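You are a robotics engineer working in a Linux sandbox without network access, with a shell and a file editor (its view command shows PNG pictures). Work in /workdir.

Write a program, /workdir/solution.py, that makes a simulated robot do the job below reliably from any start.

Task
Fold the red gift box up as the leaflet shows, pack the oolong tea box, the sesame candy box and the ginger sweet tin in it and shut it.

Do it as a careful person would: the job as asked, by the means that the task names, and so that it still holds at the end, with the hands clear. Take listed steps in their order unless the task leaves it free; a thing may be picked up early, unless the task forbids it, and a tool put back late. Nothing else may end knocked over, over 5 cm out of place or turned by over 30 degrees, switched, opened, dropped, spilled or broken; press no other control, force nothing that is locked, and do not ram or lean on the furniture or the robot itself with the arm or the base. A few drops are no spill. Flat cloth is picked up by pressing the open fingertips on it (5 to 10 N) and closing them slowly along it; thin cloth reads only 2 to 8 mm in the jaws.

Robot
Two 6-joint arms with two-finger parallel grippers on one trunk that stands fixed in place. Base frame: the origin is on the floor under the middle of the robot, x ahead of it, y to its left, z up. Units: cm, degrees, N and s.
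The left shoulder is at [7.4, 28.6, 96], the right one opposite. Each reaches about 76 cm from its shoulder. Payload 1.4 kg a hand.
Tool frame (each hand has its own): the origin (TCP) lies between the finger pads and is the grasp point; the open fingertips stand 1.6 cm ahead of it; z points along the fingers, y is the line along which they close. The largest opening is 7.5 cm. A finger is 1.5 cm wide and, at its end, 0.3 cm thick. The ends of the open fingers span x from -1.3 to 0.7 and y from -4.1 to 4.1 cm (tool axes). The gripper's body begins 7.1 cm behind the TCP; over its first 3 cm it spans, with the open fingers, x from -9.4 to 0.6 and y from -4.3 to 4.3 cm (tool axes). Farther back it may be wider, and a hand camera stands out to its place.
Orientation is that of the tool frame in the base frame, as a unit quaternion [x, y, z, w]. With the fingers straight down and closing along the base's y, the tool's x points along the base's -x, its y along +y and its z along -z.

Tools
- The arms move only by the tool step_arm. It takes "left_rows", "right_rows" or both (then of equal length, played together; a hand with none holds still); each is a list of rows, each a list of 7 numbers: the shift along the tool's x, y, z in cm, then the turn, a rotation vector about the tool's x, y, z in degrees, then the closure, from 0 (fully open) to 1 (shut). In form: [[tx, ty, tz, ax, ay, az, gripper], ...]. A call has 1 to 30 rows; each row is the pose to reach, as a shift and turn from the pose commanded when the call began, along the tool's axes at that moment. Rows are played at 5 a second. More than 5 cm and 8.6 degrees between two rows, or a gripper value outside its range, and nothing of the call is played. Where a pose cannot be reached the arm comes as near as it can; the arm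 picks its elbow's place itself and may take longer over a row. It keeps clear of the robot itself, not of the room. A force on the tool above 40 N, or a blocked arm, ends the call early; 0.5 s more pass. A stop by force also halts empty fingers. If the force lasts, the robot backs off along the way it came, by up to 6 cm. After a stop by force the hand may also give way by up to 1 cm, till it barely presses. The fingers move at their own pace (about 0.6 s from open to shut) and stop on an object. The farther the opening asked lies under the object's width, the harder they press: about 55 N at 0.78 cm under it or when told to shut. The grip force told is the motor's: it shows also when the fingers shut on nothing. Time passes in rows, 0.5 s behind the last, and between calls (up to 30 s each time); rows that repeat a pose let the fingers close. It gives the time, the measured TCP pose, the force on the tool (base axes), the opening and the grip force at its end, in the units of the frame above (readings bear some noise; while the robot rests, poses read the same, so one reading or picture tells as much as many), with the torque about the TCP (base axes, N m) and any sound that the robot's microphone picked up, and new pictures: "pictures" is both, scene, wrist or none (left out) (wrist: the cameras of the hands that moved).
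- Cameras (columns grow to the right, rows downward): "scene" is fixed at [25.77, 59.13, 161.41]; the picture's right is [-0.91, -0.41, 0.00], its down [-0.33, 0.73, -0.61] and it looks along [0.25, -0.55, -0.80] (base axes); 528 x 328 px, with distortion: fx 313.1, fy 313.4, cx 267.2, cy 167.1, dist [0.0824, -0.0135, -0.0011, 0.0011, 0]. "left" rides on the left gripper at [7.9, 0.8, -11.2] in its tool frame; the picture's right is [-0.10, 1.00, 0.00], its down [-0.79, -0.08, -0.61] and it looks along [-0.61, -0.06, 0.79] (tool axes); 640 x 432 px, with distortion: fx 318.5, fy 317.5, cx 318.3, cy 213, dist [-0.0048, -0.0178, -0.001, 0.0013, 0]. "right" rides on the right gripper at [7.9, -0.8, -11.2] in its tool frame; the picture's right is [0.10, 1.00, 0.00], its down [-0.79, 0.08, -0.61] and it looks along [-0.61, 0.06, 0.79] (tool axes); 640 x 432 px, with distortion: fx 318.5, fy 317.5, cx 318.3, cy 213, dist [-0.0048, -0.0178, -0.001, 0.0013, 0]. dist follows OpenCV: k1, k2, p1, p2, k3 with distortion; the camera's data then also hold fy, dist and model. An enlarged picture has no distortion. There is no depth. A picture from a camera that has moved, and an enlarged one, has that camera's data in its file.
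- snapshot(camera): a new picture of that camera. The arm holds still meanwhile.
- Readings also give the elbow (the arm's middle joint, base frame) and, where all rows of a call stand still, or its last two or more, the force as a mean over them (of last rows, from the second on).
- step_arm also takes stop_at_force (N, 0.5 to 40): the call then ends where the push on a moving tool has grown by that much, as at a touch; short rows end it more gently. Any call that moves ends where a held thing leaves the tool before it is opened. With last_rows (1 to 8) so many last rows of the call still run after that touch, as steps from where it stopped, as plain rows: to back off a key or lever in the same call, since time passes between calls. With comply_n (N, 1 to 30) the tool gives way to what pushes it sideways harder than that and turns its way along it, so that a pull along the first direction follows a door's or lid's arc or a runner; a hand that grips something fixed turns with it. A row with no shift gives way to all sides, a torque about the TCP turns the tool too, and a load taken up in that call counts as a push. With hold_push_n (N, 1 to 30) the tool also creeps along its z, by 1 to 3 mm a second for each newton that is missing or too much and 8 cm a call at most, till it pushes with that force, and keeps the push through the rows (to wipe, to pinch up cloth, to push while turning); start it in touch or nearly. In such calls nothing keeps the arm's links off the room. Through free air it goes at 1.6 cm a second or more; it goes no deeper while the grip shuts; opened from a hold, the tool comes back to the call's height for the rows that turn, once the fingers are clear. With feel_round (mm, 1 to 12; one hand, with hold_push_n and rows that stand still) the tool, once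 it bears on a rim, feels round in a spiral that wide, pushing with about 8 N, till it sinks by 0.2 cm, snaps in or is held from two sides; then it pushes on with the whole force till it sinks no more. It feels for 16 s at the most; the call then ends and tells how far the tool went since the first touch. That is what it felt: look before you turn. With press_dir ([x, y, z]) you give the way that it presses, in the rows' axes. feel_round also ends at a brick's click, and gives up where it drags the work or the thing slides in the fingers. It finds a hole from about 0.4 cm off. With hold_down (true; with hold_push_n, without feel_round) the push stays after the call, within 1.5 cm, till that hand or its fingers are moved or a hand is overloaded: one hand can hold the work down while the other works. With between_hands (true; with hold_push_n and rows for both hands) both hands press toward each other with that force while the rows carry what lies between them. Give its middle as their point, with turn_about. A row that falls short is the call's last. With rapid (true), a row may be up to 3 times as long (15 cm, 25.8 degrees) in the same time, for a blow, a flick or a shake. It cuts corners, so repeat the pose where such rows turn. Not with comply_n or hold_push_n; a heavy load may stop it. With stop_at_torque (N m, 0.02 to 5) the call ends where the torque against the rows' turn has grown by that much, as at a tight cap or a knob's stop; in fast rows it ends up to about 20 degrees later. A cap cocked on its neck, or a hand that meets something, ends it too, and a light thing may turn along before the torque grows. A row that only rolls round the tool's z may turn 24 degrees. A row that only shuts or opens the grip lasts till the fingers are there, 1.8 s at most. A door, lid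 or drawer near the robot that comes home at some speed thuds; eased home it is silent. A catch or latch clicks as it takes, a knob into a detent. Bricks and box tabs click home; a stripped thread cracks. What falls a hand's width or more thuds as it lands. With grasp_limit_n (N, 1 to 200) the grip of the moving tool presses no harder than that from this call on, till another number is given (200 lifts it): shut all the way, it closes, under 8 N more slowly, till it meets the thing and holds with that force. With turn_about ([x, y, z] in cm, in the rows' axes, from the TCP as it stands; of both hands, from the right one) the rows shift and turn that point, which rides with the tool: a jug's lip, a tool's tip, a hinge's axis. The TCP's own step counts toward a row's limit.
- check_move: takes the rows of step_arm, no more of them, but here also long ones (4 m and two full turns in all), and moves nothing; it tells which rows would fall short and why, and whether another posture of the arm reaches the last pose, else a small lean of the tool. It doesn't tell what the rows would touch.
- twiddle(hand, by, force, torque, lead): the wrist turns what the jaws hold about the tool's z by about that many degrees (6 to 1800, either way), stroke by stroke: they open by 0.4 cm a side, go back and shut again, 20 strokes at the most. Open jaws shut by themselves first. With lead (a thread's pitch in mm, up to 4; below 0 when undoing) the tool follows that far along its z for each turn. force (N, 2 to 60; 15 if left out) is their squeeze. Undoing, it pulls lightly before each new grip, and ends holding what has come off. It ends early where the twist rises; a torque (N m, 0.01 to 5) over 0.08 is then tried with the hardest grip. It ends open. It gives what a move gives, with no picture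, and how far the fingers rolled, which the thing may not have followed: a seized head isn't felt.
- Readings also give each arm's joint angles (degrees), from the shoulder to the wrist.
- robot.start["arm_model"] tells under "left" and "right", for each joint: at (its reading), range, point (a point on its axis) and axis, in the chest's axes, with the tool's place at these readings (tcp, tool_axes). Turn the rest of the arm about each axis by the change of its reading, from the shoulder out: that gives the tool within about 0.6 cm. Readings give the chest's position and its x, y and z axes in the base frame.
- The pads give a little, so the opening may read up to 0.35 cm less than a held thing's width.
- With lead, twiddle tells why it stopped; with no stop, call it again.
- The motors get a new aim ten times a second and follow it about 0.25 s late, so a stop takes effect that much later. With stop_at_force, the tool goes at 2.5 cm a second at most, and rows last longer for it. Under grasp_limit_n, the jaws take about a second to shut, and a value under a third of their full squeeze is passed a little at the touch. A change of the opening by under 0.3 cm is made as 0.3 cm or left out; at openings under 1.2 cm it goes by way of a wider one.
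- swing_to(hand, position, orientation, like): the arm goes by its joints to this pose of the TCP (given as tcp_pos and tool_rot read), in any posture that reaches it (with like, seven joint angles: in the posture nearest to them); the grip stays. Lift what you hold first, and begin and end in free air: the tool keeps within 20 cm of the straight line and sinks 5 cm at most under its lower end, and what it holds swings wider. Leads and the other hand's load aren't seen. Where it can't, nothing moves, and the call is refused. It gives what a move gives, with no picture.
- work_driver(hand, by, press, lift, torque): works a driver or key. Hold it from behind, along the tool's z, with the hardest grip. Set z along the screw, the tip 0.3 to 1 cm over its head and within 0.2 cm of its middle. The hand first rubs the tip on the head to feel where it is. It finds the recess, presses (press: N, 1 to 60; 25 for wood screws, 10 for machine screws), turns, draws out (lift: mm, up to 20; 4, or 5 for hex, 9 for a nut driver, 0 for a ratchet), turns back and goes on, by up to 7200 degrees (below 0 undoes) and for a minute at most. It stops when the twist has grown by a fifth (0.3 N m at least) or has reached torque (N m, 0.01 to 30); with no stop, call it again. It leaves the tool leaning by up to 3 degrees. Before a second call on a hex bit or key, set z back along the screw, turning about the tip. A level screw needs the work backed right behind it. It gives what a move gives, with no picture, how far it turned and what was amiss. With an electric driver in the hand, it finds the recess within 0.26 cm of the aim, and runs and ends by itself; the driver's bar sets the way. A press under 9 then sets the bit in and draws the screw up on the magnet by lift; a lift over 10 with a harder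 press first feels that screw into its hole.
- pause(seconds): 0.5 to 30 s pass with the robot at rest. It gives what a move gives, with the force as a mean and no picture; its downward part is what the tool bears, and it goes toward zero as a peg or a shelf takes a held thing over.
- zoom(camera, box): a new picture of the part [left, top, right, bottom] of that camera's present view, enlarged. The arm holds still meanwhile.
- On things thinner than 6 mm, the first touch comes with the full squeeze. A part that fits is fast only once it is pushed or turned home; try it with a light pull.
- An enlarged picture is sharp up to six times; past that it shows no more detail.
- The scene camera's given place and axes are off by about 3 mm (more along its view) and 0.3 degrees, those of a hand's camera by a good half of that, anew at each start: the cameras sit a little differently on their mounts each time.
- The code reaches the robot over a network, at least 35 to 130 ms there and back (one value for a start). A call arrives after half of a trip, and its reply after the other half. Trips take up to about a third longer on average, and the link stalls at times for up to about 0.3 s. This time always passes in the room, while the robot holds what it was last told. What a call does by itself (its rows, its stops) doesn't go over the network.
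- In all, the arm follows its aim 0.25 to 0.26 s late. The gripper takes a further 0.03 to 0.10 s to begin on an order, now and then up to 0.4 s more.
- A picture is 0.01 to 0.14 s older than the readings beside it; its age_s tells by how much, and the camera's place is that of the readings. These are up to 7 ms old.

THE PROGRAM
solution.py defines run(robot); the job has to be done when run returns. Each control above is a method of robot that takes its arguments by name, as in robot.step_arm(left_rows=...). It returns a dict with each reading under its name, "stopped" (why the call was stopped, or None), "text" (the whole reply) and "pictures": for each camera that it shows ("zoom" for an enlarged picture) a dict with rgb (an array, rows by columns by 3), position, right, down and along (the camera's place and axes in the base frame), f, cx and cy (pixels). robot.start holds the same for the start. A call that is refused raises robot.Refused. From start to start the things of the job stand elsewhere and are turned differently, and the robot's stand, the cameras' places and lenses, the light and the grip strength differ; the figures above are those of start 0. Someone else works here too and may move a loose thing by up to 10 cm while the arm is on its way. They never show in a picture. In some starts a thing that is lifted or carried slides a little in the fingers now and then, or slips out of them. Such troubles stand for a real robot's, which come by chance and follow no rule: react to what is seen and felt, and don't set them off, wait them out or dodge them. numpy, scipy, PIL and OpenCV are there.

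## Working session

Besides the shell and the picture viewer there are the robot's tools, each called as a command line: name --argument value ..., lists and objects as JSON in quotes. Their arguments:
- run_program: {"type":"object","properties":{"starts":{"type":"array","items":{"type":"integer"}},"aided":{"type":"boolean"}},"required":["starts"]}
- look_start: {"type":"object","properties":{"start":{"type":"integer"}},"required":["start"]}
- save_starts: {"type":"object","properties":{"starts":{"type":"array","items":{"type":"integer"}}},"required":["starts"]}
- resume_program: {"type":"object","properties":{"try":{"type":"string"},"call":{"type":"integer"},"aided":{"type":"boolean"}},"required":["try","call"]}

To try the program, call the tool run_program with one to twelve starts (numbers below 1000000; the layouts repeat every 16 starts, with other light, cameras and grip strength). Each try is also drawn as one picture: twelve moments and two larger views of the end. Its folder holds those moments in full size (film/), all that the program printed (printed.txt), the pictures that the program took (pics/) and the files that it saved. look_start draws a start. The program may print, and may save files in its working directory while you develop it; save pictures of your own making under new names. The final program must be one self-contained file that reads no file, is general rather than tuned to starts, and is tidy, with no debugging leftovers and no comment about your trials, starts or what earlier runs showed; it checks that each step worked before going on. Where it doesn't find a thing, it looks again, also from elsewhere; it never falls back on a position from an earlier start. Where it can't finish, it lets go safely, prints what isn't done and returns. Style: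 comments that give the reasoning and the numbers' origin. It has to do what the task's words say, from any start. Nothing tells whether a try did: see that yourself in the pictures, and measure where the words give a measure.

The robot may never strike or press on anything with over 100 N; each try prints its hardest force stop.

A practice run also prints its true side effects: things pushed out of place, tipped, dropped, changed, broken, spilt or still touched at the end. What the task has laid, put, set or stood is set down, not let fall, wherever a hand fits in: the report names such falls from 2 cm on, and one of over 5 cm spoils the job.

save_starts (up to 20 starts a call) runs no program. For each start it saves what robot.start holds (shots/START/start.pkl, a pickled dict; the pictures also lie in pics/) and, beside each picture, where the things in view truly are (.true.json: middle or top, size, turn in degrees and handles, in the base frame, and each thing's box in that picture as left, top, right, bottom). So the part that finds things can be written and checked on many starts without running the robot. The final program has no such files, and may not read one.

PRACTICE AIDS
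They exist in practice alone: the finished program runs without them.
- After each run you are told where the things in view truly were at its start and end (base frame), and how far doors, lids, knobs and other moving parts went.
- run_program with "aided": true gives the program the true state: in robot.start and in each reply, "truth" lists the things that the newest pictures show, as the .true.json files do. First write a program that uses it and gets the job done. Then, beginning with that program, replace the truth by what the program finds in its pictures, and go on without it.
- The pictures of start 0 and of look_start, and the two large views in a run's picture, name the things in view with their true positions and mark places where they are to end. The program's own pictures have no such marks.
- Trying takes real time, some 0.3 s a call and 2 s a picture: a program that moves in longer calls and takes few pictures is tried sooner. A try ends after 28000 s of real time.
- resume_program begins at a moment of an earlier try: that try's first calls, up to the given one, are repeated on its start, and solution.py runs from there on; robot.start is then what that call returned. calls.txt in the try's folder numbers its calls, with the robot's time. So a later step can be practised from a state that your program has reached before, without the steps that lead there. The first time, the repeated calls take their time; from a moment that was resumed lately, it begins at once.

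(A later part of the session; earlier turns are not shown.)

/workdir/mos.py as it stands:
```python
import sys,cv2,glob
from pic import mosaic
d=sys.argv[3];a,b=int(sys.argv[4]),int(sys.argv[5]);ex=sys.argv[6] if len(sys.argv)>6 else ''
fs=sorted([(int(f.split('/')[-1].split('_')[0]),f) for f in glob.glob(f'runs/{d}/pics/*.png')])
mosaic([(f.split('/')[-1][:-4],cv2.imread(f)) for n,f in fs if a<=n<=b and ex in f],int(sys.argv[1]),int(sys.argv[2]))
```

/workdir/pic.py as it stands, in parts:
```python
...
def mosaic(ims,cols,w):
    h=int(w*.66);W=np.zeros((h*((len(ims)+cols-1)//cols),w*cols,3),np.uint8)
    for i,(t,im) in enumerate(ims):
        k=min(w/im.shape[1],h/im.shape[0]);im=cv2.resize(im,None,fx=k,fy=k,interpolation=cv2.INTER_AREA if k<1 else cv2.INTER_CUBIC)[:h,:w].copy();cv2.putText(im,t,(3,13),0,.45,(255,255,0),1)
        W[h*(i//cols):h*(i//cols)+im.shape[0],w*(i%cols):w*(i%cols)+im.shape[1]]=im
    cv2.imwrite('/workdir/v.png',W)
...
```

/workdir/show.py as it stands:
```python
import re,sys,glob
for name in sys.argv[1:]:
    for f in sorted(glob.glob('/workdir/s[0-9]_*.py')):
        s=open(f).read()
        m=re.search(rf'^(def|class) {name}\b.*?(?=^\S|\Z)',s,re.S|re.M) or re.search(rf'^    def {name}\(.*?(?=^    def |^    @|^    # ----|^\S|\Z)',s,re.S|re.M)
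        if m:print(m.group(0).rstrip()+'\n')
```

```bash
cd /workdir; cat s4_bot.py
```

```text
# ------------------------------------------------------------------------------------ the robot

class Offsets:
    """An arm's true joint angles less the read ones, from what its camera has seen.

    About 2 degrees of them are fixed, 0.6 change with the posture and 0.4 with the moment's load
    and play; the scene camera's error adds a fixed 0.5 cm. A Gaussian process sorts these out, so
    that the latest picture counts where it was taken and all the others further off.
    """

    def __init__(self, arm):
        self.arm, self.seen = arm, []

    def shared(self, q):
        """How much of the error at each sighting is found again at joint angles q (square degrees)."""
        return np.array([2 ** 2 + .6 ** 2 * np.exp(-np.linalg.norm(q - there) / 100) for there, _ in self.seen])

    def add(self, q, error):
        self.seen = self.seen[-39:] + [(q, error)]
        count, J = len(self.seen), np.array([self.arm.jacobian(there) for there, _ in self.seen])
        joints = np.array([self.shared(there) for there, _ in self.seen]) + .4 ** 2 * np.eye(count)
        K = np.einsum('ab,aij,bkj->aibk', joints, J, J) + np.diag([.5 ** 2] * 3 + [0] * 3)[:, None]
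        K = K.reshape(6 * count, -1) + np.diag(np.tile([.07 ** 2] * 3 + [.2 ** 2] * 3, count))
        weights = np.linalg.solve(K, np.concatenate([error for _, error in self.seen])).reshape(-1, 6)
        self.pulls, self.shift = np.einsum('aij,ai->aj', J, weights), .5 ** 2 * weights[:, :3].sum(0)

    def at(self, q):
        if not self.seen:
            return np.zeros(6)
        shares, J = self.shared(q), self.arm.jacobian(q)
        shares[-1] += .4 ** 2 * np.exp(-np.linalg.norm(q - self.seen[-1][0]) / 40)
        return shares @ self.pulls + J.T @ np.linalg.solve(J @ J.T + .002 * np.eye(6), (*self.shift, 0, 0, 0))


class Bot:
    """The robot, and what is known about the things in front of it."""

    def __init__(self, robot):
        self.robot, self.now = robot, robot.start
        chest = np.array(self.now['chest position'])
        self.arm = {h: Arm(self.now['arm_model'][h], chest, h) for h in END}
        self.command = {h: self.reading(h) for h in END}
        self.closure = {h: closure_for(self.width(h)) for h in END}
        self.offsets = {h: Offsets(self.arm[h]) for h in END}
        self.trim = {h: np.zeros(6) for h in END}       # added to the command to cancel a lag
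        self.goal = {}                                  # each hand's latest goal
        self.load = {h: [] for h in END}                # tool-frame spheres of what a hand carries
        self.scene = self.now['pictures']['scene']
        self.gains = {}                                 # each camera's white balance
        self.box = self.tray = self.edge = self.grip = None
        self.home = None                                # the box's place for raising the long walls

    # ---- readings

    def joints(self, hand):
        return np.array(self.now[hand + '_joint angles'])[Arm.JOINTS]

    def width(self, hand):
        return float(self.now[hand + '_width'])

    def reading(self, hand):
        return np.array(self.now[hand + '_tcp_pos']), Rotation.from_quat(self.now[hand + '_tool_rot']).as_matrix()

    def error(self, hand):
        """Shift and turn that take the tool from where it is read to where it is."""
        q = self.joints(hand)
        return self.arm[hand].jacobian(q) @ self.offsets[hand].at(q)

    def pose(self, hand):
        (p, R), error = self.reading(hand), self.error(hand)
        return p + error[:3], from_vector(error[3:]) @ R

    def tip(self, hand, point=TIP):
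        """Where a point of the tool is in the box frame."""
        p, R = self.pose(hand)
        return self.box.R.T @ (p + R @ point - self.box.origin)

    def angle(self, *hinges):
        return sum(self.box.angles[name] for name in hinges)

    # ---- moves

    def at(self, place, R, closure=None, point=TIP, force=None):
        """The goal that puts a point of the tool at `place`; all is given in the box frame."""
        B = self.box.R
        return Goal(self.box.origin + B @ (np.array(place, float) - R @ point), B @ R, closure,
                    None if force is None else B @ np.array(force, float))

    def aim(self, hand, goal):
        """The pose to command. The joints are springs, so a force is a matter of aiming beyond."""
        if goal.raw:
            return goal.p, goal.R
        arm = self.arm[hand]
        q, miss = arm.inverse(goal.p, goal.R, self.joints(hand), 12)
        if miss > .1:
            q = arm.solve(goal.p, goal.R)[0]
        p1, R1, points, axes = arm.chain(q)
        q = q - self.offsets[hand].at(q - self.offsets[hand].at(q)) + self.trim[hand]
        if goal.force is not None:
            q = q + np.degrees(np.cross(axes, p1 + R1 @ goal.on - points) @ goal.force / 100 / STIFFNESS)
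        p2, R2 = arm.pose(q)
        return goal.p + p2 - p1, R2 @ R1.T @ goal.R

    def rows(self, hand, goals, speed, turn):
        """Poses through the goals, at most `speed` cm and `turn` degrees apart, all within reach."""
        arm, q, closure = self.arm[hand], self.joints(hand), self.closure[hand]
        rows, last = [], self.command[hand]
        for goal in goals:
            self.goal[hand] = goal
            closure = closure if goal.closure is None else goal.closure
            target = self.aim(hand, goal)
            for p, R in between(last, target, steps(last, target, speed, turn)):
                q, miss = arm.inverse(p, R, q)
                if miss > .1:
                    p, R = arm.pose(np.clip(q, arm.low + 1, arm.high - 1))
                rows.append((p, R, closure))
            last = target
        return rows

    def play(self, rows, **options):
        """Send up to 30 of the rows; gives how many of them were played."""
        call, poses, source, last = {h: [] for h in rows}, {h: [] for h in rows}, [], dict(self.command)
        for i, row in enumerate(zip(*rows.values())):
            count = max(steps(last[h], r, 4.9, 8.5) for h, r in zip(rows, row))
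            if i and len(source) + count > 30:
                break
            source += [i] * count
            for h, (p, R, closure) in zip(rows, row):
                p0, R0 = self.command[h]
                poses[h] += between(last[h], (p, R), count)
                call[h] += [[*map(float, R0.T @ (p1 - p0)), *map(float, to_vector(R0.T @ R1)), float(closure)]
                            for p1, R1 in poses[h][-count:]]
                last[h] = p, R
        self.now = self.robot.step_arm(**{h + '_rows': call[h] for h in rows}, **options)
        # A call ends at a stop, or at the first row that is out of reach.
        unreached = re.findall(r'(left|right) hand out of reach(.*)', self.now['text'])
        ended = re.search(r'row (\d+)', self.now['stopped'] or ' '.join(text for _, text in unreached))
        row = min(int(ended.group(1)), len(source)) - 1 if ended else -1
        done = source[row] + 1
        self.command = {**self.command, **{h: poses[h][row] for h in rows}}
        for h, text in unreached:
            short = re.search(r'short by ([\d.]+) cm and ([\d.]+) deg', text)
            self.command[h] = nearer(self.command[h], self.reading(h), *map(float, short.groups() if short else (99, 99)))
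        if self.now['stopped']:     # any stop makes the measured poses the commanded ones, for both hands
            self.command = {h: self.reading(h) for h in END}
        self.closure.update({h: rows[h][done - 1][2] for h in rows})
        return done

    def go(self, goals, speed=3., turn=8., **options):
        """Move one or both hands through their lists of goals; gives the replies' text."""
        rows = {h: self.rows(h, goals[h], speed, turn) for h in goals}
        count = max(map(len, rows.values()))
        rows = {h: r + r[-1:] * (count - len(r)) for h, r in rows.items()}
        text = ''
        while count:
            done = self.play(rows, **options)
            rows, count = {h: r[done:] for h, r in rows.items()}, count - done
            text, stop = text + self.now['text'], self.now['stopped']
            if not stop:
                continue
            for h in END.keys() - rows.keys():      # the stop has ended the other hand's push
                if h in self.goal and self.goal[h].force is not None:
                    self.play({h: self.rows(h, [self.goal[h]], 1.5, 8)})
            if 'left the tool' not in stop:
                raise Bumped(text)
            if any(self.load[h] for h in rows):
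                raise Dropped(text)
        return text

    def move(self, hand, *goals, **options):
        return self.go({hand: goals}, **options)

    def track(self, hand, *goals, free=None, **options):
        """Go from goal to goal and trim away what lag is left, but for that along `free`.

        The wrist gives up to 0.65 cm for each newton, so a pushing tip would leave its path.
        """
        weight, limit = vec(1, 1, 1, .35, .35, .35), vec(2.5, 2.5, 2.5, 9, 9, 5)
        for goal in goals:
            self.move(hand, goal, **options)
            p, R = self.pose(hand)
            lag = np.r_[goal.p - p, to_vector(goal.R @ R.T)]
            if free is not None:
                n = goal.force / np.linalg.norm(goal.force) if free is True else self.box.R @ free
                lag[:3] -= n * (n @ (goal.p + goal.R @ TIP - p - R @ TIP))
            J = weight[:, None] * self.arm[hand].jacobian(self.joints(hand))
            step = J.T @ np.linalg.solve(J @ J.T + .002 * np.eye(6), weight * lag)
            self.trim[hand] = np.clip(self.trim[hand] + .7 * step, -limit, limit)

    def pinch(self, hand, goal, force=45):
        """Shut the jaws, which may be half a second late; tells whether there is card between them."""
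        for _ in range(4):
            self.move(hand, goal, goal, grasp_limit_n=force)
            if self.now[hand + '_gripper_force'] > 20 or self.width(hand) < .3:
                break
        return self.width(hand) > .08

    def relax(self, hand):
        self.trim[hand] = np.zeros(6)

    def wait(self, seconds):
        self.now = self.robot.pause(seconds=seconds)

    def room(self, hand, q, closure, frames, other):
        """The least gap between an arm at joint angles q and everything else."""
        S = self.arm[hand].spheres(q, closure, self.load[hand])
        gaps = [panel_gap(frames, S), sphere_gap(S, other) - .5, trunk_gap(S) + 1.5,
                (S[:, 2] - S[:, 3]).min() - TABLE - .3, q[2] / 6 - 1.5]
        return min(gaps if self.tray is None else gaps + [tray_gap(self.tray, S), furniture_gap(self.edge, S)])

    def ends(self, hand, goal):
        """Joint angles of the present command and of the command for the goal."""
        self.relax(hand)
        arm = self.arm[hand]
        start = arm.inverse(*self.command[hand], self.joints(hand))[0]
        return start, np.clip(arm.solve(*self.aim(hand, goal))[0], arm.low + 1, arm.high - 1)

    def route(self, hand, postures, closure):
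        """Raw goals along straight lines in joint space."""
        return [Goal(*self.arm[hand].pose(q), closure, raw=True) for q in sweep(postures)]

    def travel(self, hand, goal, wanted=2.5):
        """Go to a goal through free air, on a way that keeps `wanted` cm off everything known."""
        arm, mate = self.arm[hand], OTHER[hand]
        closure = self.closure[hand] if goal.closure is None else goal.closure
        frames = self.box.frames() if self.box else {}
        commanded = self.arm[mate].inverse(*self.command[mate], self.joints(mate))[0]
        other = np.vstack([self.arm[mate].spheres(q, self.closure[mate]) for q in (self.joints(mate), commanded)])
        start, end = self.ends(hand, goal)
        offset = (self.offsets[hand].at(start) + self.offsets[hand].at(end)) / 2

        def room(q):
            return self.room(hand, q + offset, closure, frames, other)

        def shortfall(vias, give_up):
            # Close to a tight start or end no more room can be asked than there is.
            postures, worst = sweep([start, *vias, end]), 0
            for q in postures[::5] + postures:
                need = min([wanted] + [gap - .3 + .2 * np.linalg.norm(arm.pose(q)[0] - p) for p, gap in tight])
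                worst = max(worst, need - room(q))
                if worst > give_up:
                    break
            return worst

        def raised(q, up, back, near=0):
            """An arm that is stretched out can only rise by coming `near` cm nearer to its shoulder."""
            p, R = arm.pose(q)
            inward = (arm.points[0] - p) * (1, 1, 0)
            p = p + (0, 0, up) - back * R[:, 2] + ramp(q[2], (65, near), (100, 0)) * inward / np.linalg.norm(inward)
            return np.clip(arm.inverse(p, R, q, 8)[0], arm.low + 5, arm.high - 5)

        tight = [(arm.pose(q)[0], room(q)) for q in (start, end)]
        detours = (5, 0), (0, 5), (12, 0), (8, 6), (5, 3, 8), (10, 3, 13), (16, 3, 16), (22, 0), (32, 0)
        plain = [[]] + [[raised(q, *how) for q in (start, end)] for how in detours]
        dice, least, best = np.random.default_rng(0), 99, []
        for i in range(250):
            if i < len(plain):
                vias = plain[i]
            else:
                vias = [np.clip(q + dice.normal(size=6) * dice.choice([4, 10, 20]), arm.low + 5, arm.high - 5)
                        for q in (best if i % 2 and best else plain[1 + i // 2 % len(detours)])]
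            lack = shortfall(vias, least)
            if lack < least:
                least, best = lack, vias
            if least <= 0:
                break
        self.move(hand, *self.route(hand, [start, *best, end], goal.closure))
        self.goal[hand] = goal

    def park(self, *hands):
        """Wait above the table's near corners, the camera looking down at the work."""
        for hand in hands:
            self.travel(hand, Goal((32, 38 if hand == 'left' else -30, 96), DOWN))

    def back_off(self, hand, by=7):
        """Take the push off, let go of the card, and draw the hand back along its fingers."""
        self.relax(hand)
        p, R = self.pose(hand)
        self.move(hand, Goal(p - .5 * R[:, 2], R), speed=1.5)
        if self.width(hand) > .08 and not self.load[hand]:
            wide = closure_for(3 if self.width(hand) < .6 else JAWS)
            self.move(hand, *[Goal(p - .5 * R[:, 2], R, min(wide, self.closure[hand]))] * 4, grasp_limit_n=40)
        self.move(hand, Goal(p - by * R[:, 2] + (0, 0, 2), R), speed=1.5)

    # ---- pictures

    def view(self, camera):
        picture = self.robot.snapshot(camera=camera)['pictures'][camera]
        if camera not in self.gains:
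            self.gains[camera] = white_balance(picture)
        if camera == 'scene':
            return View(picture, self.gains[camera])
        return View(picture, self.gains[camera], self.reading(camera)[0], self.error(camera), (.5, 1.5))

    def zoom(self, points, margin=4):
        """An enlarged picture from the scene camera that holds the points."""
        height, width = self.scene['rgb'].shape[:2]
        u = project(self.scene, points)
        pad = margin * self.scene['f'] / np.linalg.norm(points.mean(0) - self.scene['position'])
        low, high = np.clip([u.min(0) - pad, u.max(0) + pad], 0, (width, height))
        low = np.minimum(low, (width - 40, height - 25))
        window = [int(x) for x in (*low, *np.maximum(high, low + (40, 25)))]
        return View(self.robot.zoom(camera='scene', box=window)['pictures']['zoom'], self.gains['scene'])

    def learn(self, hand, view):
        """Keep the error of a hand's pose that its picture has shown, if it has shown enough edges."""
        if view.hits > 30:
            self.offsets[hand].add(self.joints(hand), view.error.copy())

    def look(self, hand):
        """Find where the hand is from its picture of the box, which is taken to be as last seen."""
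        view = self.view(hand)
        register(self.box, view)
        self.learn(hand, view)

    def see(self, *hands, guess=(), moved=1.):
        """Find the box anew with the scene camera and these hands' cameras.

        `guess` gives, for each hinge that has been turned, about what it should read and by how
        much that may be off; `moved` tells by how many cm the box may have slid. The hand that
        holds the box looks into it too, but its offsets stay as they were when it took hold.
        """
        guess = dict(guess)
        holder = [self.grip.hand] if self.grip and guess and self.grip.hand not in hands else []
        for _ in range(2):      # a box that has been moved far may lie partly outside the zoom
            before = self.box.place.copy()
            self.box.angles.update({name: angle for name, (angle, _) in guess.items()})
            views = [self.zoom(self.box.corners())] + [self.view(h) for h in (*hands, *holder)]
            follow(self.box, views, {name: doubt for name, (_, doubt) in guess.items()}, moved)
            if np.abs((self.box.place - before) / (3, 3, 12)).max() < 1:
                break
        for hand, view in zip(hands, views[1:]):
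            self.learn(hand, view)

    def approach(self, hand, goal, *hinges):
        """Travel to goal(), a place just off the box, and look, above all at these hinges; follow
        if the box has been moved."""
        for _ in range(3):
            self.travel(hand, goal())
            self.see(hand, guess={name: (self.angle(name), 6) for name in hinges})
            if np.linalg.norm(goal().p - self.goal[hand].p) < 2:
                break

    # ---- where to work

    def best_place(self, usual, keys, least_x=0):
        """A place for the box near the usual one, on the table and clear of the tray, at which
        the key poses (hand, goal at the box's present place) are well within reach."""
        B, origin = self.box.R, self.box.origin
        keys = [(self.arm[h], B.T @ (p - origin), B.T @ R, g.closure or 0) for h, g in keys for p, R in [self.aim(h, g)]]

        def cost(place):
            box = Box(place, self.box.angles)
            corners = box.corners()
            gaps = [self.clearance(box), corners[:4, 0].min() - self.edge + 1, place[0] - least_x + 2]
            for arm, p, R, closure in keys:
                q, miss = arm.solve(box.origin + box.R @ p, box.R @ R)
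                S = arm.spheres(q, closure)
                gaps += [arm.slack(q) / 5 - 2 * miss, trunk_gap(S) + .5, tray_gap(self.tray, S) + .5]
            return (np.maximum(2 - np.array(gaps), 0) ** 2).sum() + .01 * (((place - usual) / (1, 1, 1.5)) ** 2).sum()

        return descend(cost, usual, np.diag([1, 1, 3]), (4, 2, 1))

    def clearance(self, box):
        """Room between the card and the things around it."""
        points = border_points(box.frames())[0][::4]
        S = np.c_[points, np.zeros(len(points))]
        return min(tray_gap(self.tray, S), furniture_gap(self.edge, S))


def steps(a, b, speed, turn):
    """Into how many rows the way from pose a to pose b has to be cut."""
    ratio = max(np.linalg.norm(b[0] - a[0]) / speed, np.linalg.norm(to_vector(a[1].T @ b[1])) / turn)
    return max(1, int(np.ceil(ratio)))


def between(a, b, count):
    turn = to_vector(a[1].T @ b[1])
    return [(a[0] + (b[0] - a[0]) * t, a[1] @ from_vector(turn * t)) for t in np.arange(1, count + 1) / count]


def nearer(a, b, cm, degrees):
    """Pose a, shifted and turned by at most so much toward pose b."""
    shift, turn = b[0] - a[0], to_vector(b[1] @ a[1].T)
    shift, turn = (v * min(1, most / (np.linalg.norm(v) + 1e-9)) for v, most in ((shift, cm), (turn, degrees)))
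    return a[0] + shift, from_vector(turn) @ a[1]


def sweep(postures):
    """Joint angles at most 4 degrees apart along the lines from each posture to the next."""
    return [q for a, b in zip(postures, postures[1:])
            for q in np.linspace(a, b, int(np.abs(b - a).max() / 4) + 2)[1:]]
```

```bash
cd /workdir; python3 mos.py 5 380 097_start182 758 817
```

```text
(no output)
```

View /workdir/v.png

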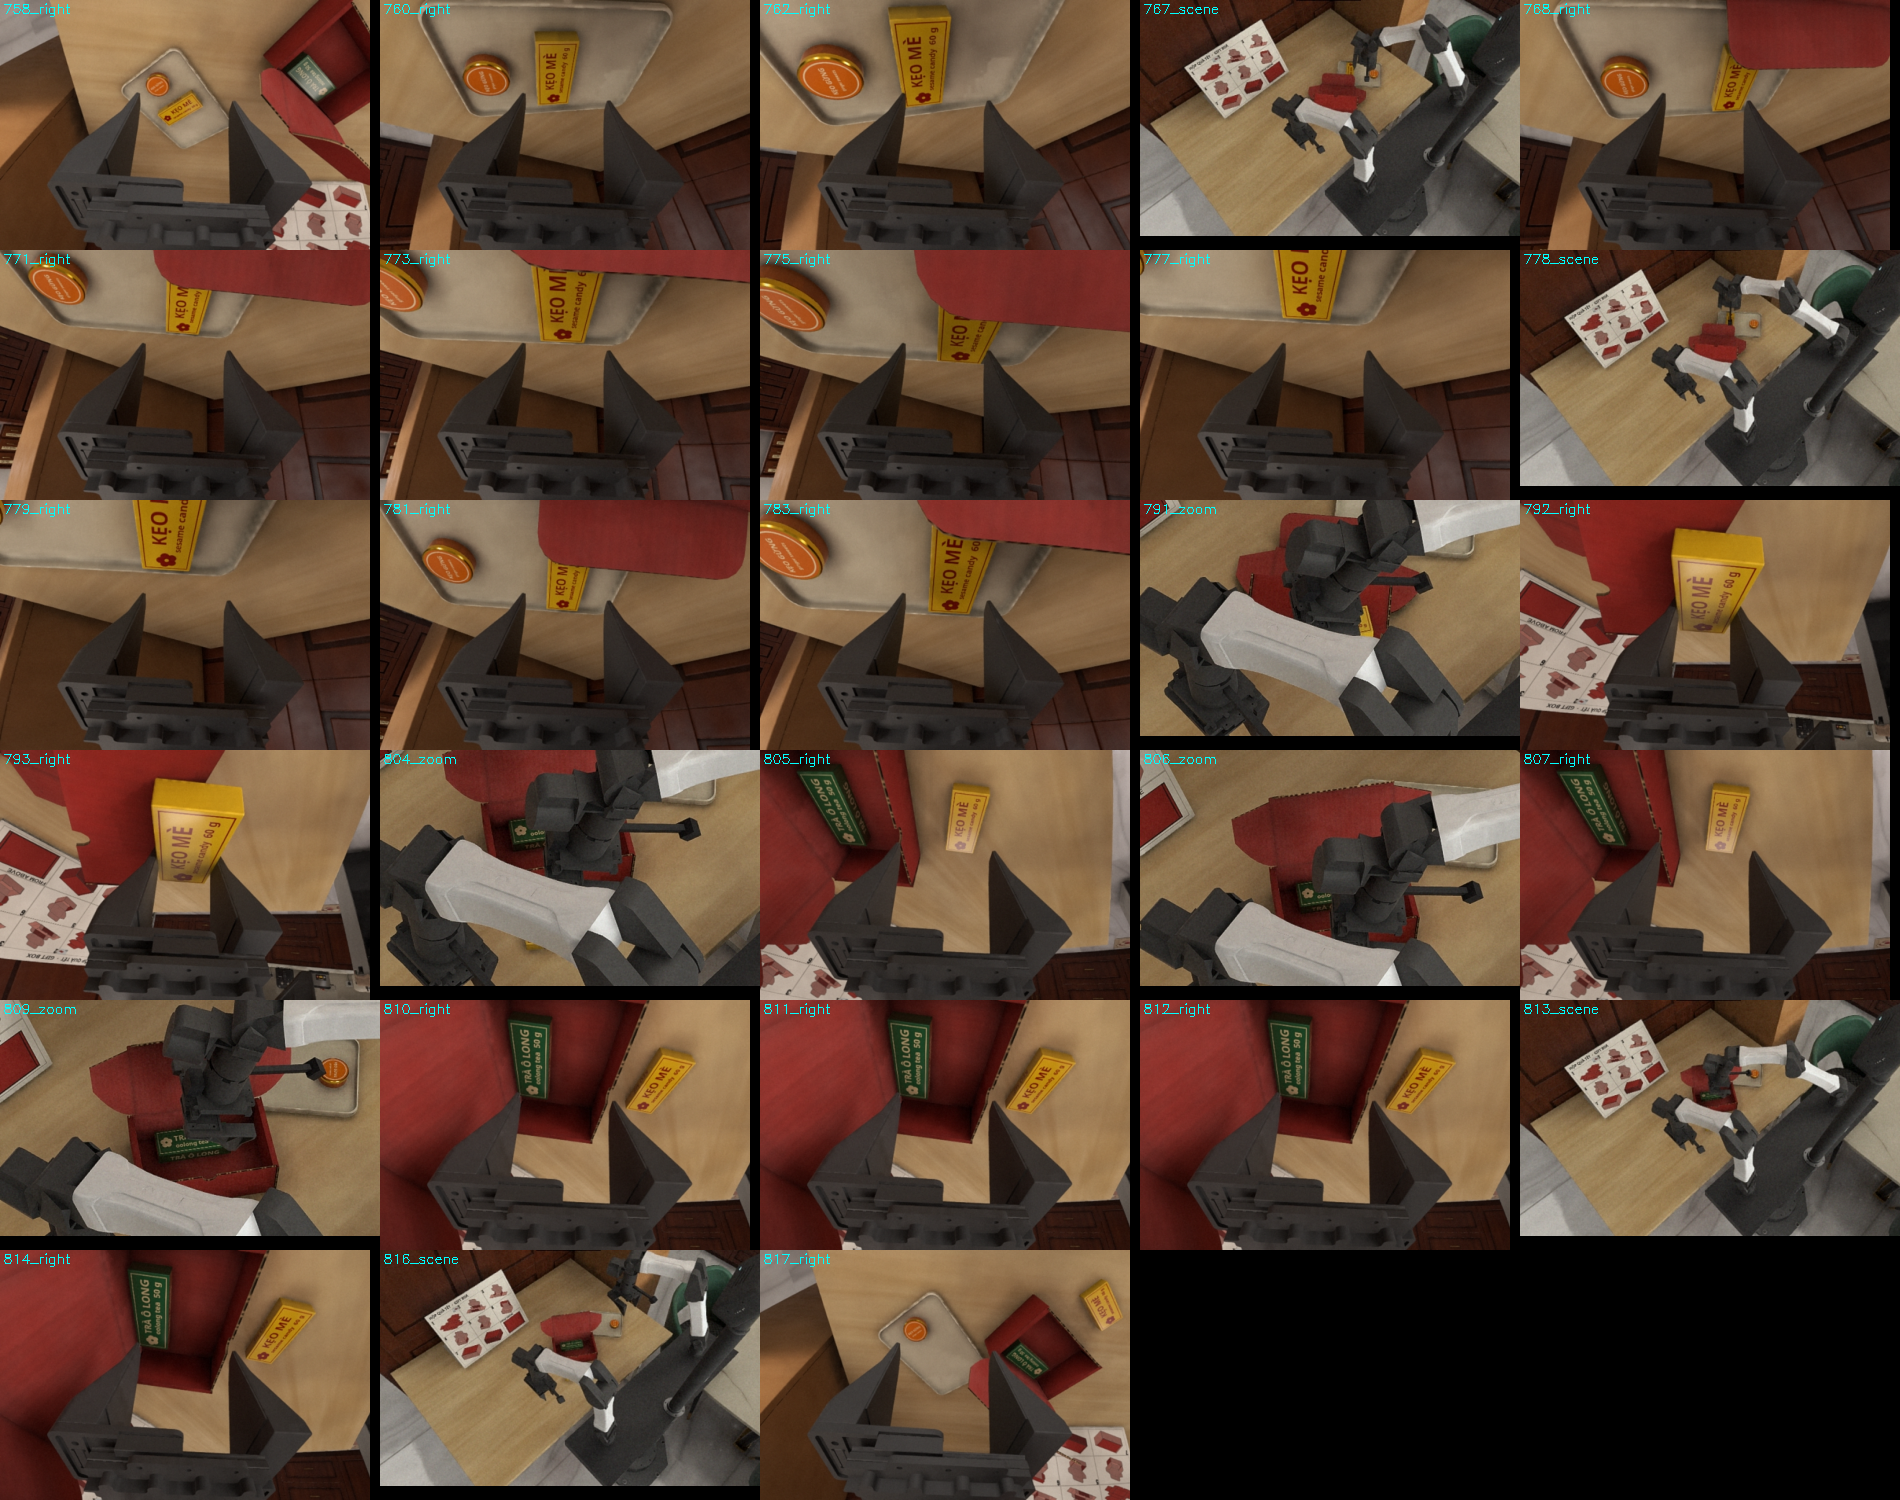

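```bash
cd /workdir; python3 - <<'E'
import cv2,numpy as np
from pic import mosaic
d='runs/097_start182/pics/'
L=[]
for n in (722,753,757,767,778,816):
    im=cv2.imread(d+f'{n}_scene.png')[20:220,170:450]
    L.append((str(n),cv2.resize(im,None,fx=2.2,fy=2.2,interpolation=cv2.INTER_CUBIC)))
mosaic(L,3,600)
E
cp v.png v1.png; python3 show.py follow register; cat t30.py
```

```text
def follow(box, views, hinges, moved):
    """Fit the box to the pictures; the first is the scene's. `hinges` (name: doubt) have been turned."""
    fixed = {} if any('top' in name for name in hinges) else locked(box)
    box.angles.update(fixed)
    hinges = {name: doubt for name, doubt in hinges.items() if name not in fixed}
    loose = [name for name in HINGES if hinges.get(name, 0) > 4]
    still = [name for name in NAMES if not any(name in hung_on(x) for x in loose)]
    for view in views:
        view.weigh(box)
    guess = dict(box.angles)
    settle(box, views, moved, still, other_places(box, views[0], still))
    # A panel can also turn while the one that hangs on it keeps its direction.
    axes = [{name: 1} for name in loose if 'top' not in name]
    axes += [{a: 1, c: -1} for a in loose for c in loose if c in hung_on(a)[1:] and 'ear' not in c and 'top' not in a + c]
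    for first in (True, False)[:len(axes)]:
        for axis in axes:
            doubt = min(hinges[name] for name in axis)
            scan(box, views, axis, guess, hinges, (180 if doubt >= 7 else 3 * doubt) if first else 12)
    prior = Box(box.place, {**guess, **{name: box.angles[name] for name in loose}})
    doubts = {**creeping(box, 1.5), **{name: min(doubt, 5) for name, doubt in hinges.items()}}
    refine(box, views, doubts, moved, (10, 6, 4, 3), prior)

def register(box, view):
    settle(box.copy(), [view], 1e-3)

import sys,cv2,glob,json,numpy as np
from lib import *
np.set_printoptions(precision=1,suppress=True,linewidth=200)
class Off:
    def __init__(s,run):
        s.d=f'runs/{run}/pics/';s.fs=dict(sorted((int(f.split('/')[-1].split('_')[0]),f) for f in glob.glob(s.d+'*.png') if not f.split('/')[-1].startswith('000')))
        s.g={}
        for c in('scene','left','right'):
            f=sorted(glob.glob(s.d+f'*_{c}.png'),key=lambda f:int(f.split('/')[-1].split('_')[0]))[0];s.g[c]=white_balance(s.pic(f))
        s.g['zoom']=s.g['scene']
    def pic(s,f):
        j=json.load(open(f[:-3]+'json'));p={k:np.array(v) if isinstance(v,list) else v for k,v in j.items()};p['rgb']=cv2.imread(f)[...,::-1].copy();return p
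    def view(s,n,err=(0,)*6,doubt=(1,3)):
        f=s.fs[n];c=f.split('_')[-1][:-4];p=s.pic(f)
        if c in('zoom','scene'):return View(p,s.g[c])
        return View(p,s.g[c],p['position']+11*p['along'],err,doubt)
def draw(box,v):
    im=v.picture['rgb'][...,::-1].copy();fr=box.frames();cam=v.camera()
    for n in NAMES:
        P=RIM[n]@fr[n][0][:,:2].T+fr[n][1]
        if ((P-cam['position'])@cam['along']>2).all():cv2.polylines(im,[np.int32(project(cam,P))],True,(0,255,0),1)
    return im
def made(place,**k):
    a={n:90 for n in HINGES};a.update({'lid':-10,'tuck flap':58});a.update({x.replace('_',' '):v for x,v in k.items()});return Box(place,a)
if __name__=='__main__':
    from pic import mosaic
    o=Off('094_start146');ims=[]
    for lid,tuck in((-8,58),(-20,75),(-22,58),(-10,80)):
        box=made((41,11,-92),lid=lid,tuck_flap=tuck);vs=[o.view(957),o.view(958)]
        follow(box,vs,{'lid':6,'tuck flap':6},1.)
        print(lid,tuck,box.place,{k:round(box.angles[k]) for k in HINGES if 'lid' in k or 'tuck' in k},[v.hits for v in vs],vs[1].error)
        ims+=[('',draw(box,v)) for v in vs]
    mosaic(ims,4,480)
```

View /workdir/v1.png

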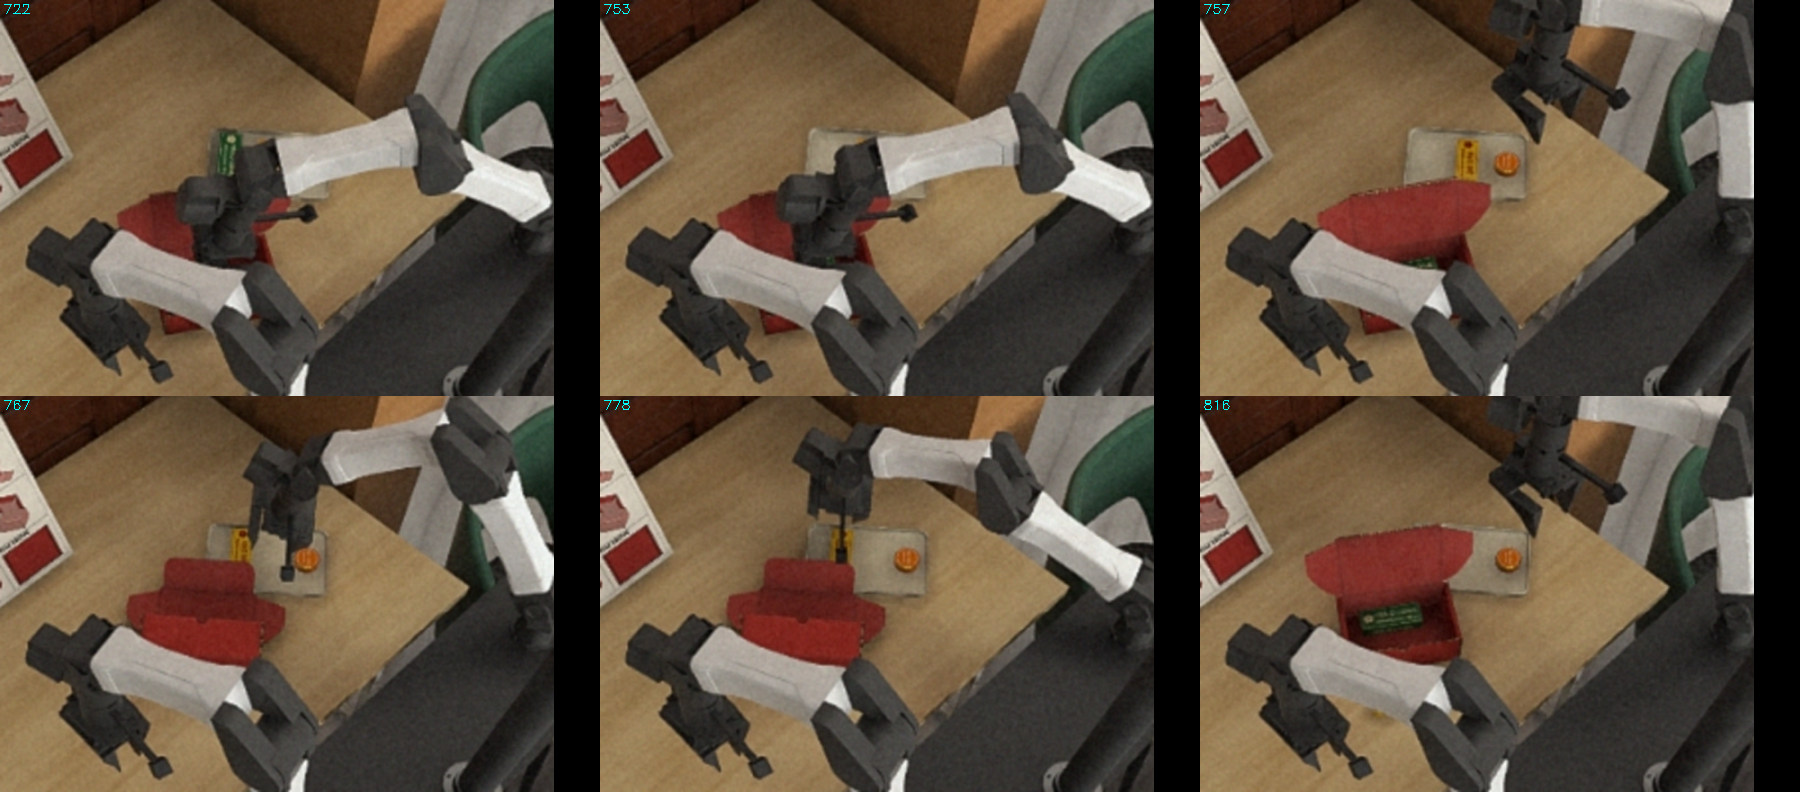

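View /workdir/runs/097_start188/film.png

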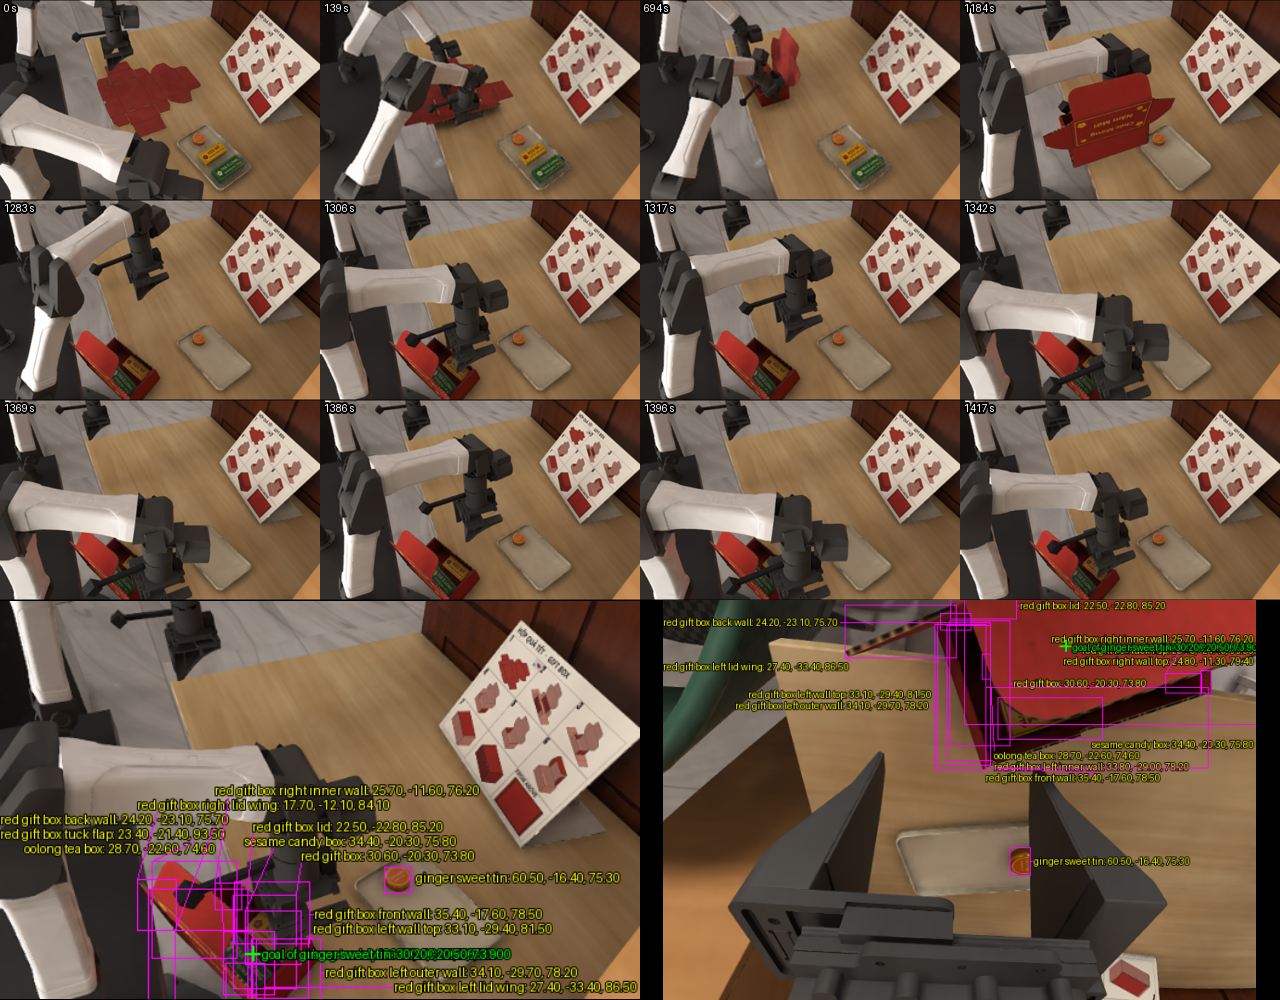

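```bash
cd /workdir; awk '$2>1080 && $2<1200 {printf "%s:%s:%s ", $1,$2,substr($4,1,4)}' runs/097_start188/calls.txt; echo; ls runs/097_start188/pics/*.png | sed 's/.*\///' | sort -n | tail -n +165 | head -50 | tr '\n' ' '; cat s7_run.py | tail -75
```

```text
671:1080.8:step 672:1083.0:step 673:1084.6:step 674:1091.9:step 675:1095.9:step 676:1095.9:zoom 677:1096.0:snap 678:1096.5:snap 679:1097.7:step 680:1098.7:step 681:1099.5:step 682:1100.5:step 683:1101.3:step 684:1102.2:step 685:1103.5:step 686:1106.0:step 687:1107.0:step 688:1107.1:zoom 689:1107.1:snap 690:1107.6:snap 691:1107.7:snap 692:1107.8:snap 693:1107.9:snap 694:1114.5:step 695:1114.6:snap 696:1116.1:step 697:1116.2:snap 698:1117.0:step 699:1118.0:step 700:1118.8:step 701:1121.0:step 702:1122.6:step 703:1129.7:step 704:1130.9:step 705:1131.0:zoom 706:1131.1:snap 707:1131.5:snap 708:1132.9:step 709:1134.0:step 710:1135.0:step 711:1136.0:step 712:1137.2:step 713:1138.2:step 714:1139.7:step 715:1143.0:step 716:1143.9:step 717:1150.5:step 718:1152.3:step 719:1155.6:step 720:1156.4:step 721:1157.8:step 722:1159.7:step 723:1160.7:step 724:1167.4:step 725:1167.4:zoom 726:1167.5:snap 727:1167.6:snap 728:1174.5:step 729:1174.6:zoom 730:1174.7:snap 731:1176.5:step 732:1176.5:zoom 733:1176.6:snap 734:1177.1:snap 735:1177.2:snap 736:1177.3:snap 737:1177.4:snap 738:1183.7:step 739:1183.8:snap 740:1183.9:snap 741:1188.5:step 742:1188.6:snap 743:1188.8:snap 744:1188.8:snap 745:1192.9:step 746:1193.0:snap 747:1193.1:snap 748:1198.9:step 749:1199.0:snap 
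700_zoom.png 708_zoom.png 709_right.png 710_right.png 711_scene.png 712_right.png 715_right.png 717_right.png 725_zoom.png 726_right.png 727_right.png 737_zoom.png 738_right.png 739_right.png 740_right.png 741_scene.png 742_right.png 744_right.png 746_right.png 754_zoom.png 755_right.png 756_right.png 775_zoom.png 776_left.png 777_right.png 779_zoom.png 780_right.png 782_zoom.png 783_right.png 784_right.png 785_right.png 786_scene.png 787_right.png 789_scene.png 790_right.png 792_right.png 793_scene.png 794_right.png 796_scene.png 797_right.png 799_right.png 801_right.png 807_scene.png 808_right.png 810_scene.png 811_right.png 813_right.png 814_scene.png 815_right.png 817_scene.png 
# -------------------------------------------------------------------------------------- the job

def job():
    """The leaflet's order: long walls, then ears and side wall at each end, then the lid."""
    things = items()
    return [('lay the blank out', lay_out),
            ('raise the front wall', front_wall),
            ('raise the back wall', back_wall),
            *[(f'{what} on the {hand}', step, hand) for hand in ('right', 'left')
              for what, step in (('fold the ears in', end_ears), ('lock the side wall', end_wall))],
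            ("fold the lid's tuck flap", fold_tuck),
            ('set the box ready for packing', make_ready),
            *[(f'pack the {item.name}', pack, item) for item in things],
            ("set the things clear of the lid's wings", check_packing, things),
            *[(f"fold the lid's {hand} wing", fold_wing, hand) for hand in END],
            ('shut the lid', shut)]


def hands_off(b):
    """Let go of the box and take both hands away."""
    b.grip = None
    for hand in END:
        if b.pose(hand)[0][2] < TABLE + 20:
            with contextlib.suppress(Bumped):
                b.back_off(hand)
    b.park(*END)


def carry_out(b, step, *arguments):
    """Each step goes by what it sees of the box, so after a stop it can simply be begun again."""
    for _ in range(2):
        try:
            return step(b, *arguments)
        except (Bumped, b.robot.Refused):
            hands_off(b)
            if b.box:
                b.see(*END, moved=3)
    step(b, *arguments)


def run(robot):
    b, steps = Bot(robot), job()
    try:
        while steps:
            carry_out(b, *steps[0][1:])
            steps.pop(0)
        print('The box is folded, packed and shut.')
    except (Stuck, Bumped, robot.Refused) as trouble:
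        reason = trouble if isinstance(trouble, Stuck) else 'an arm is stopped again and again'
        print(f'Giving up: {reason}. Not done: ' + '; '.join(step[0] for step in steps) + '.')
        try:
            hands_off(b)
        except (Bumped, robot.Refused):
            print('The hands could not be drawn back all the way.')
```

```bash
cd /workdir; python3 mos.py 4 470 097_start188 737 790; ls runs/097_start188/film
```

```text
00_0s.png
01_139s.png
02_694s.png
03_1184s.png
04_1283s.png
05_1306s.png
06_1317s.png
07_1342s.png
08_1369s.png
09_1386s.png
10_1396s.png
11_1417s.png
```

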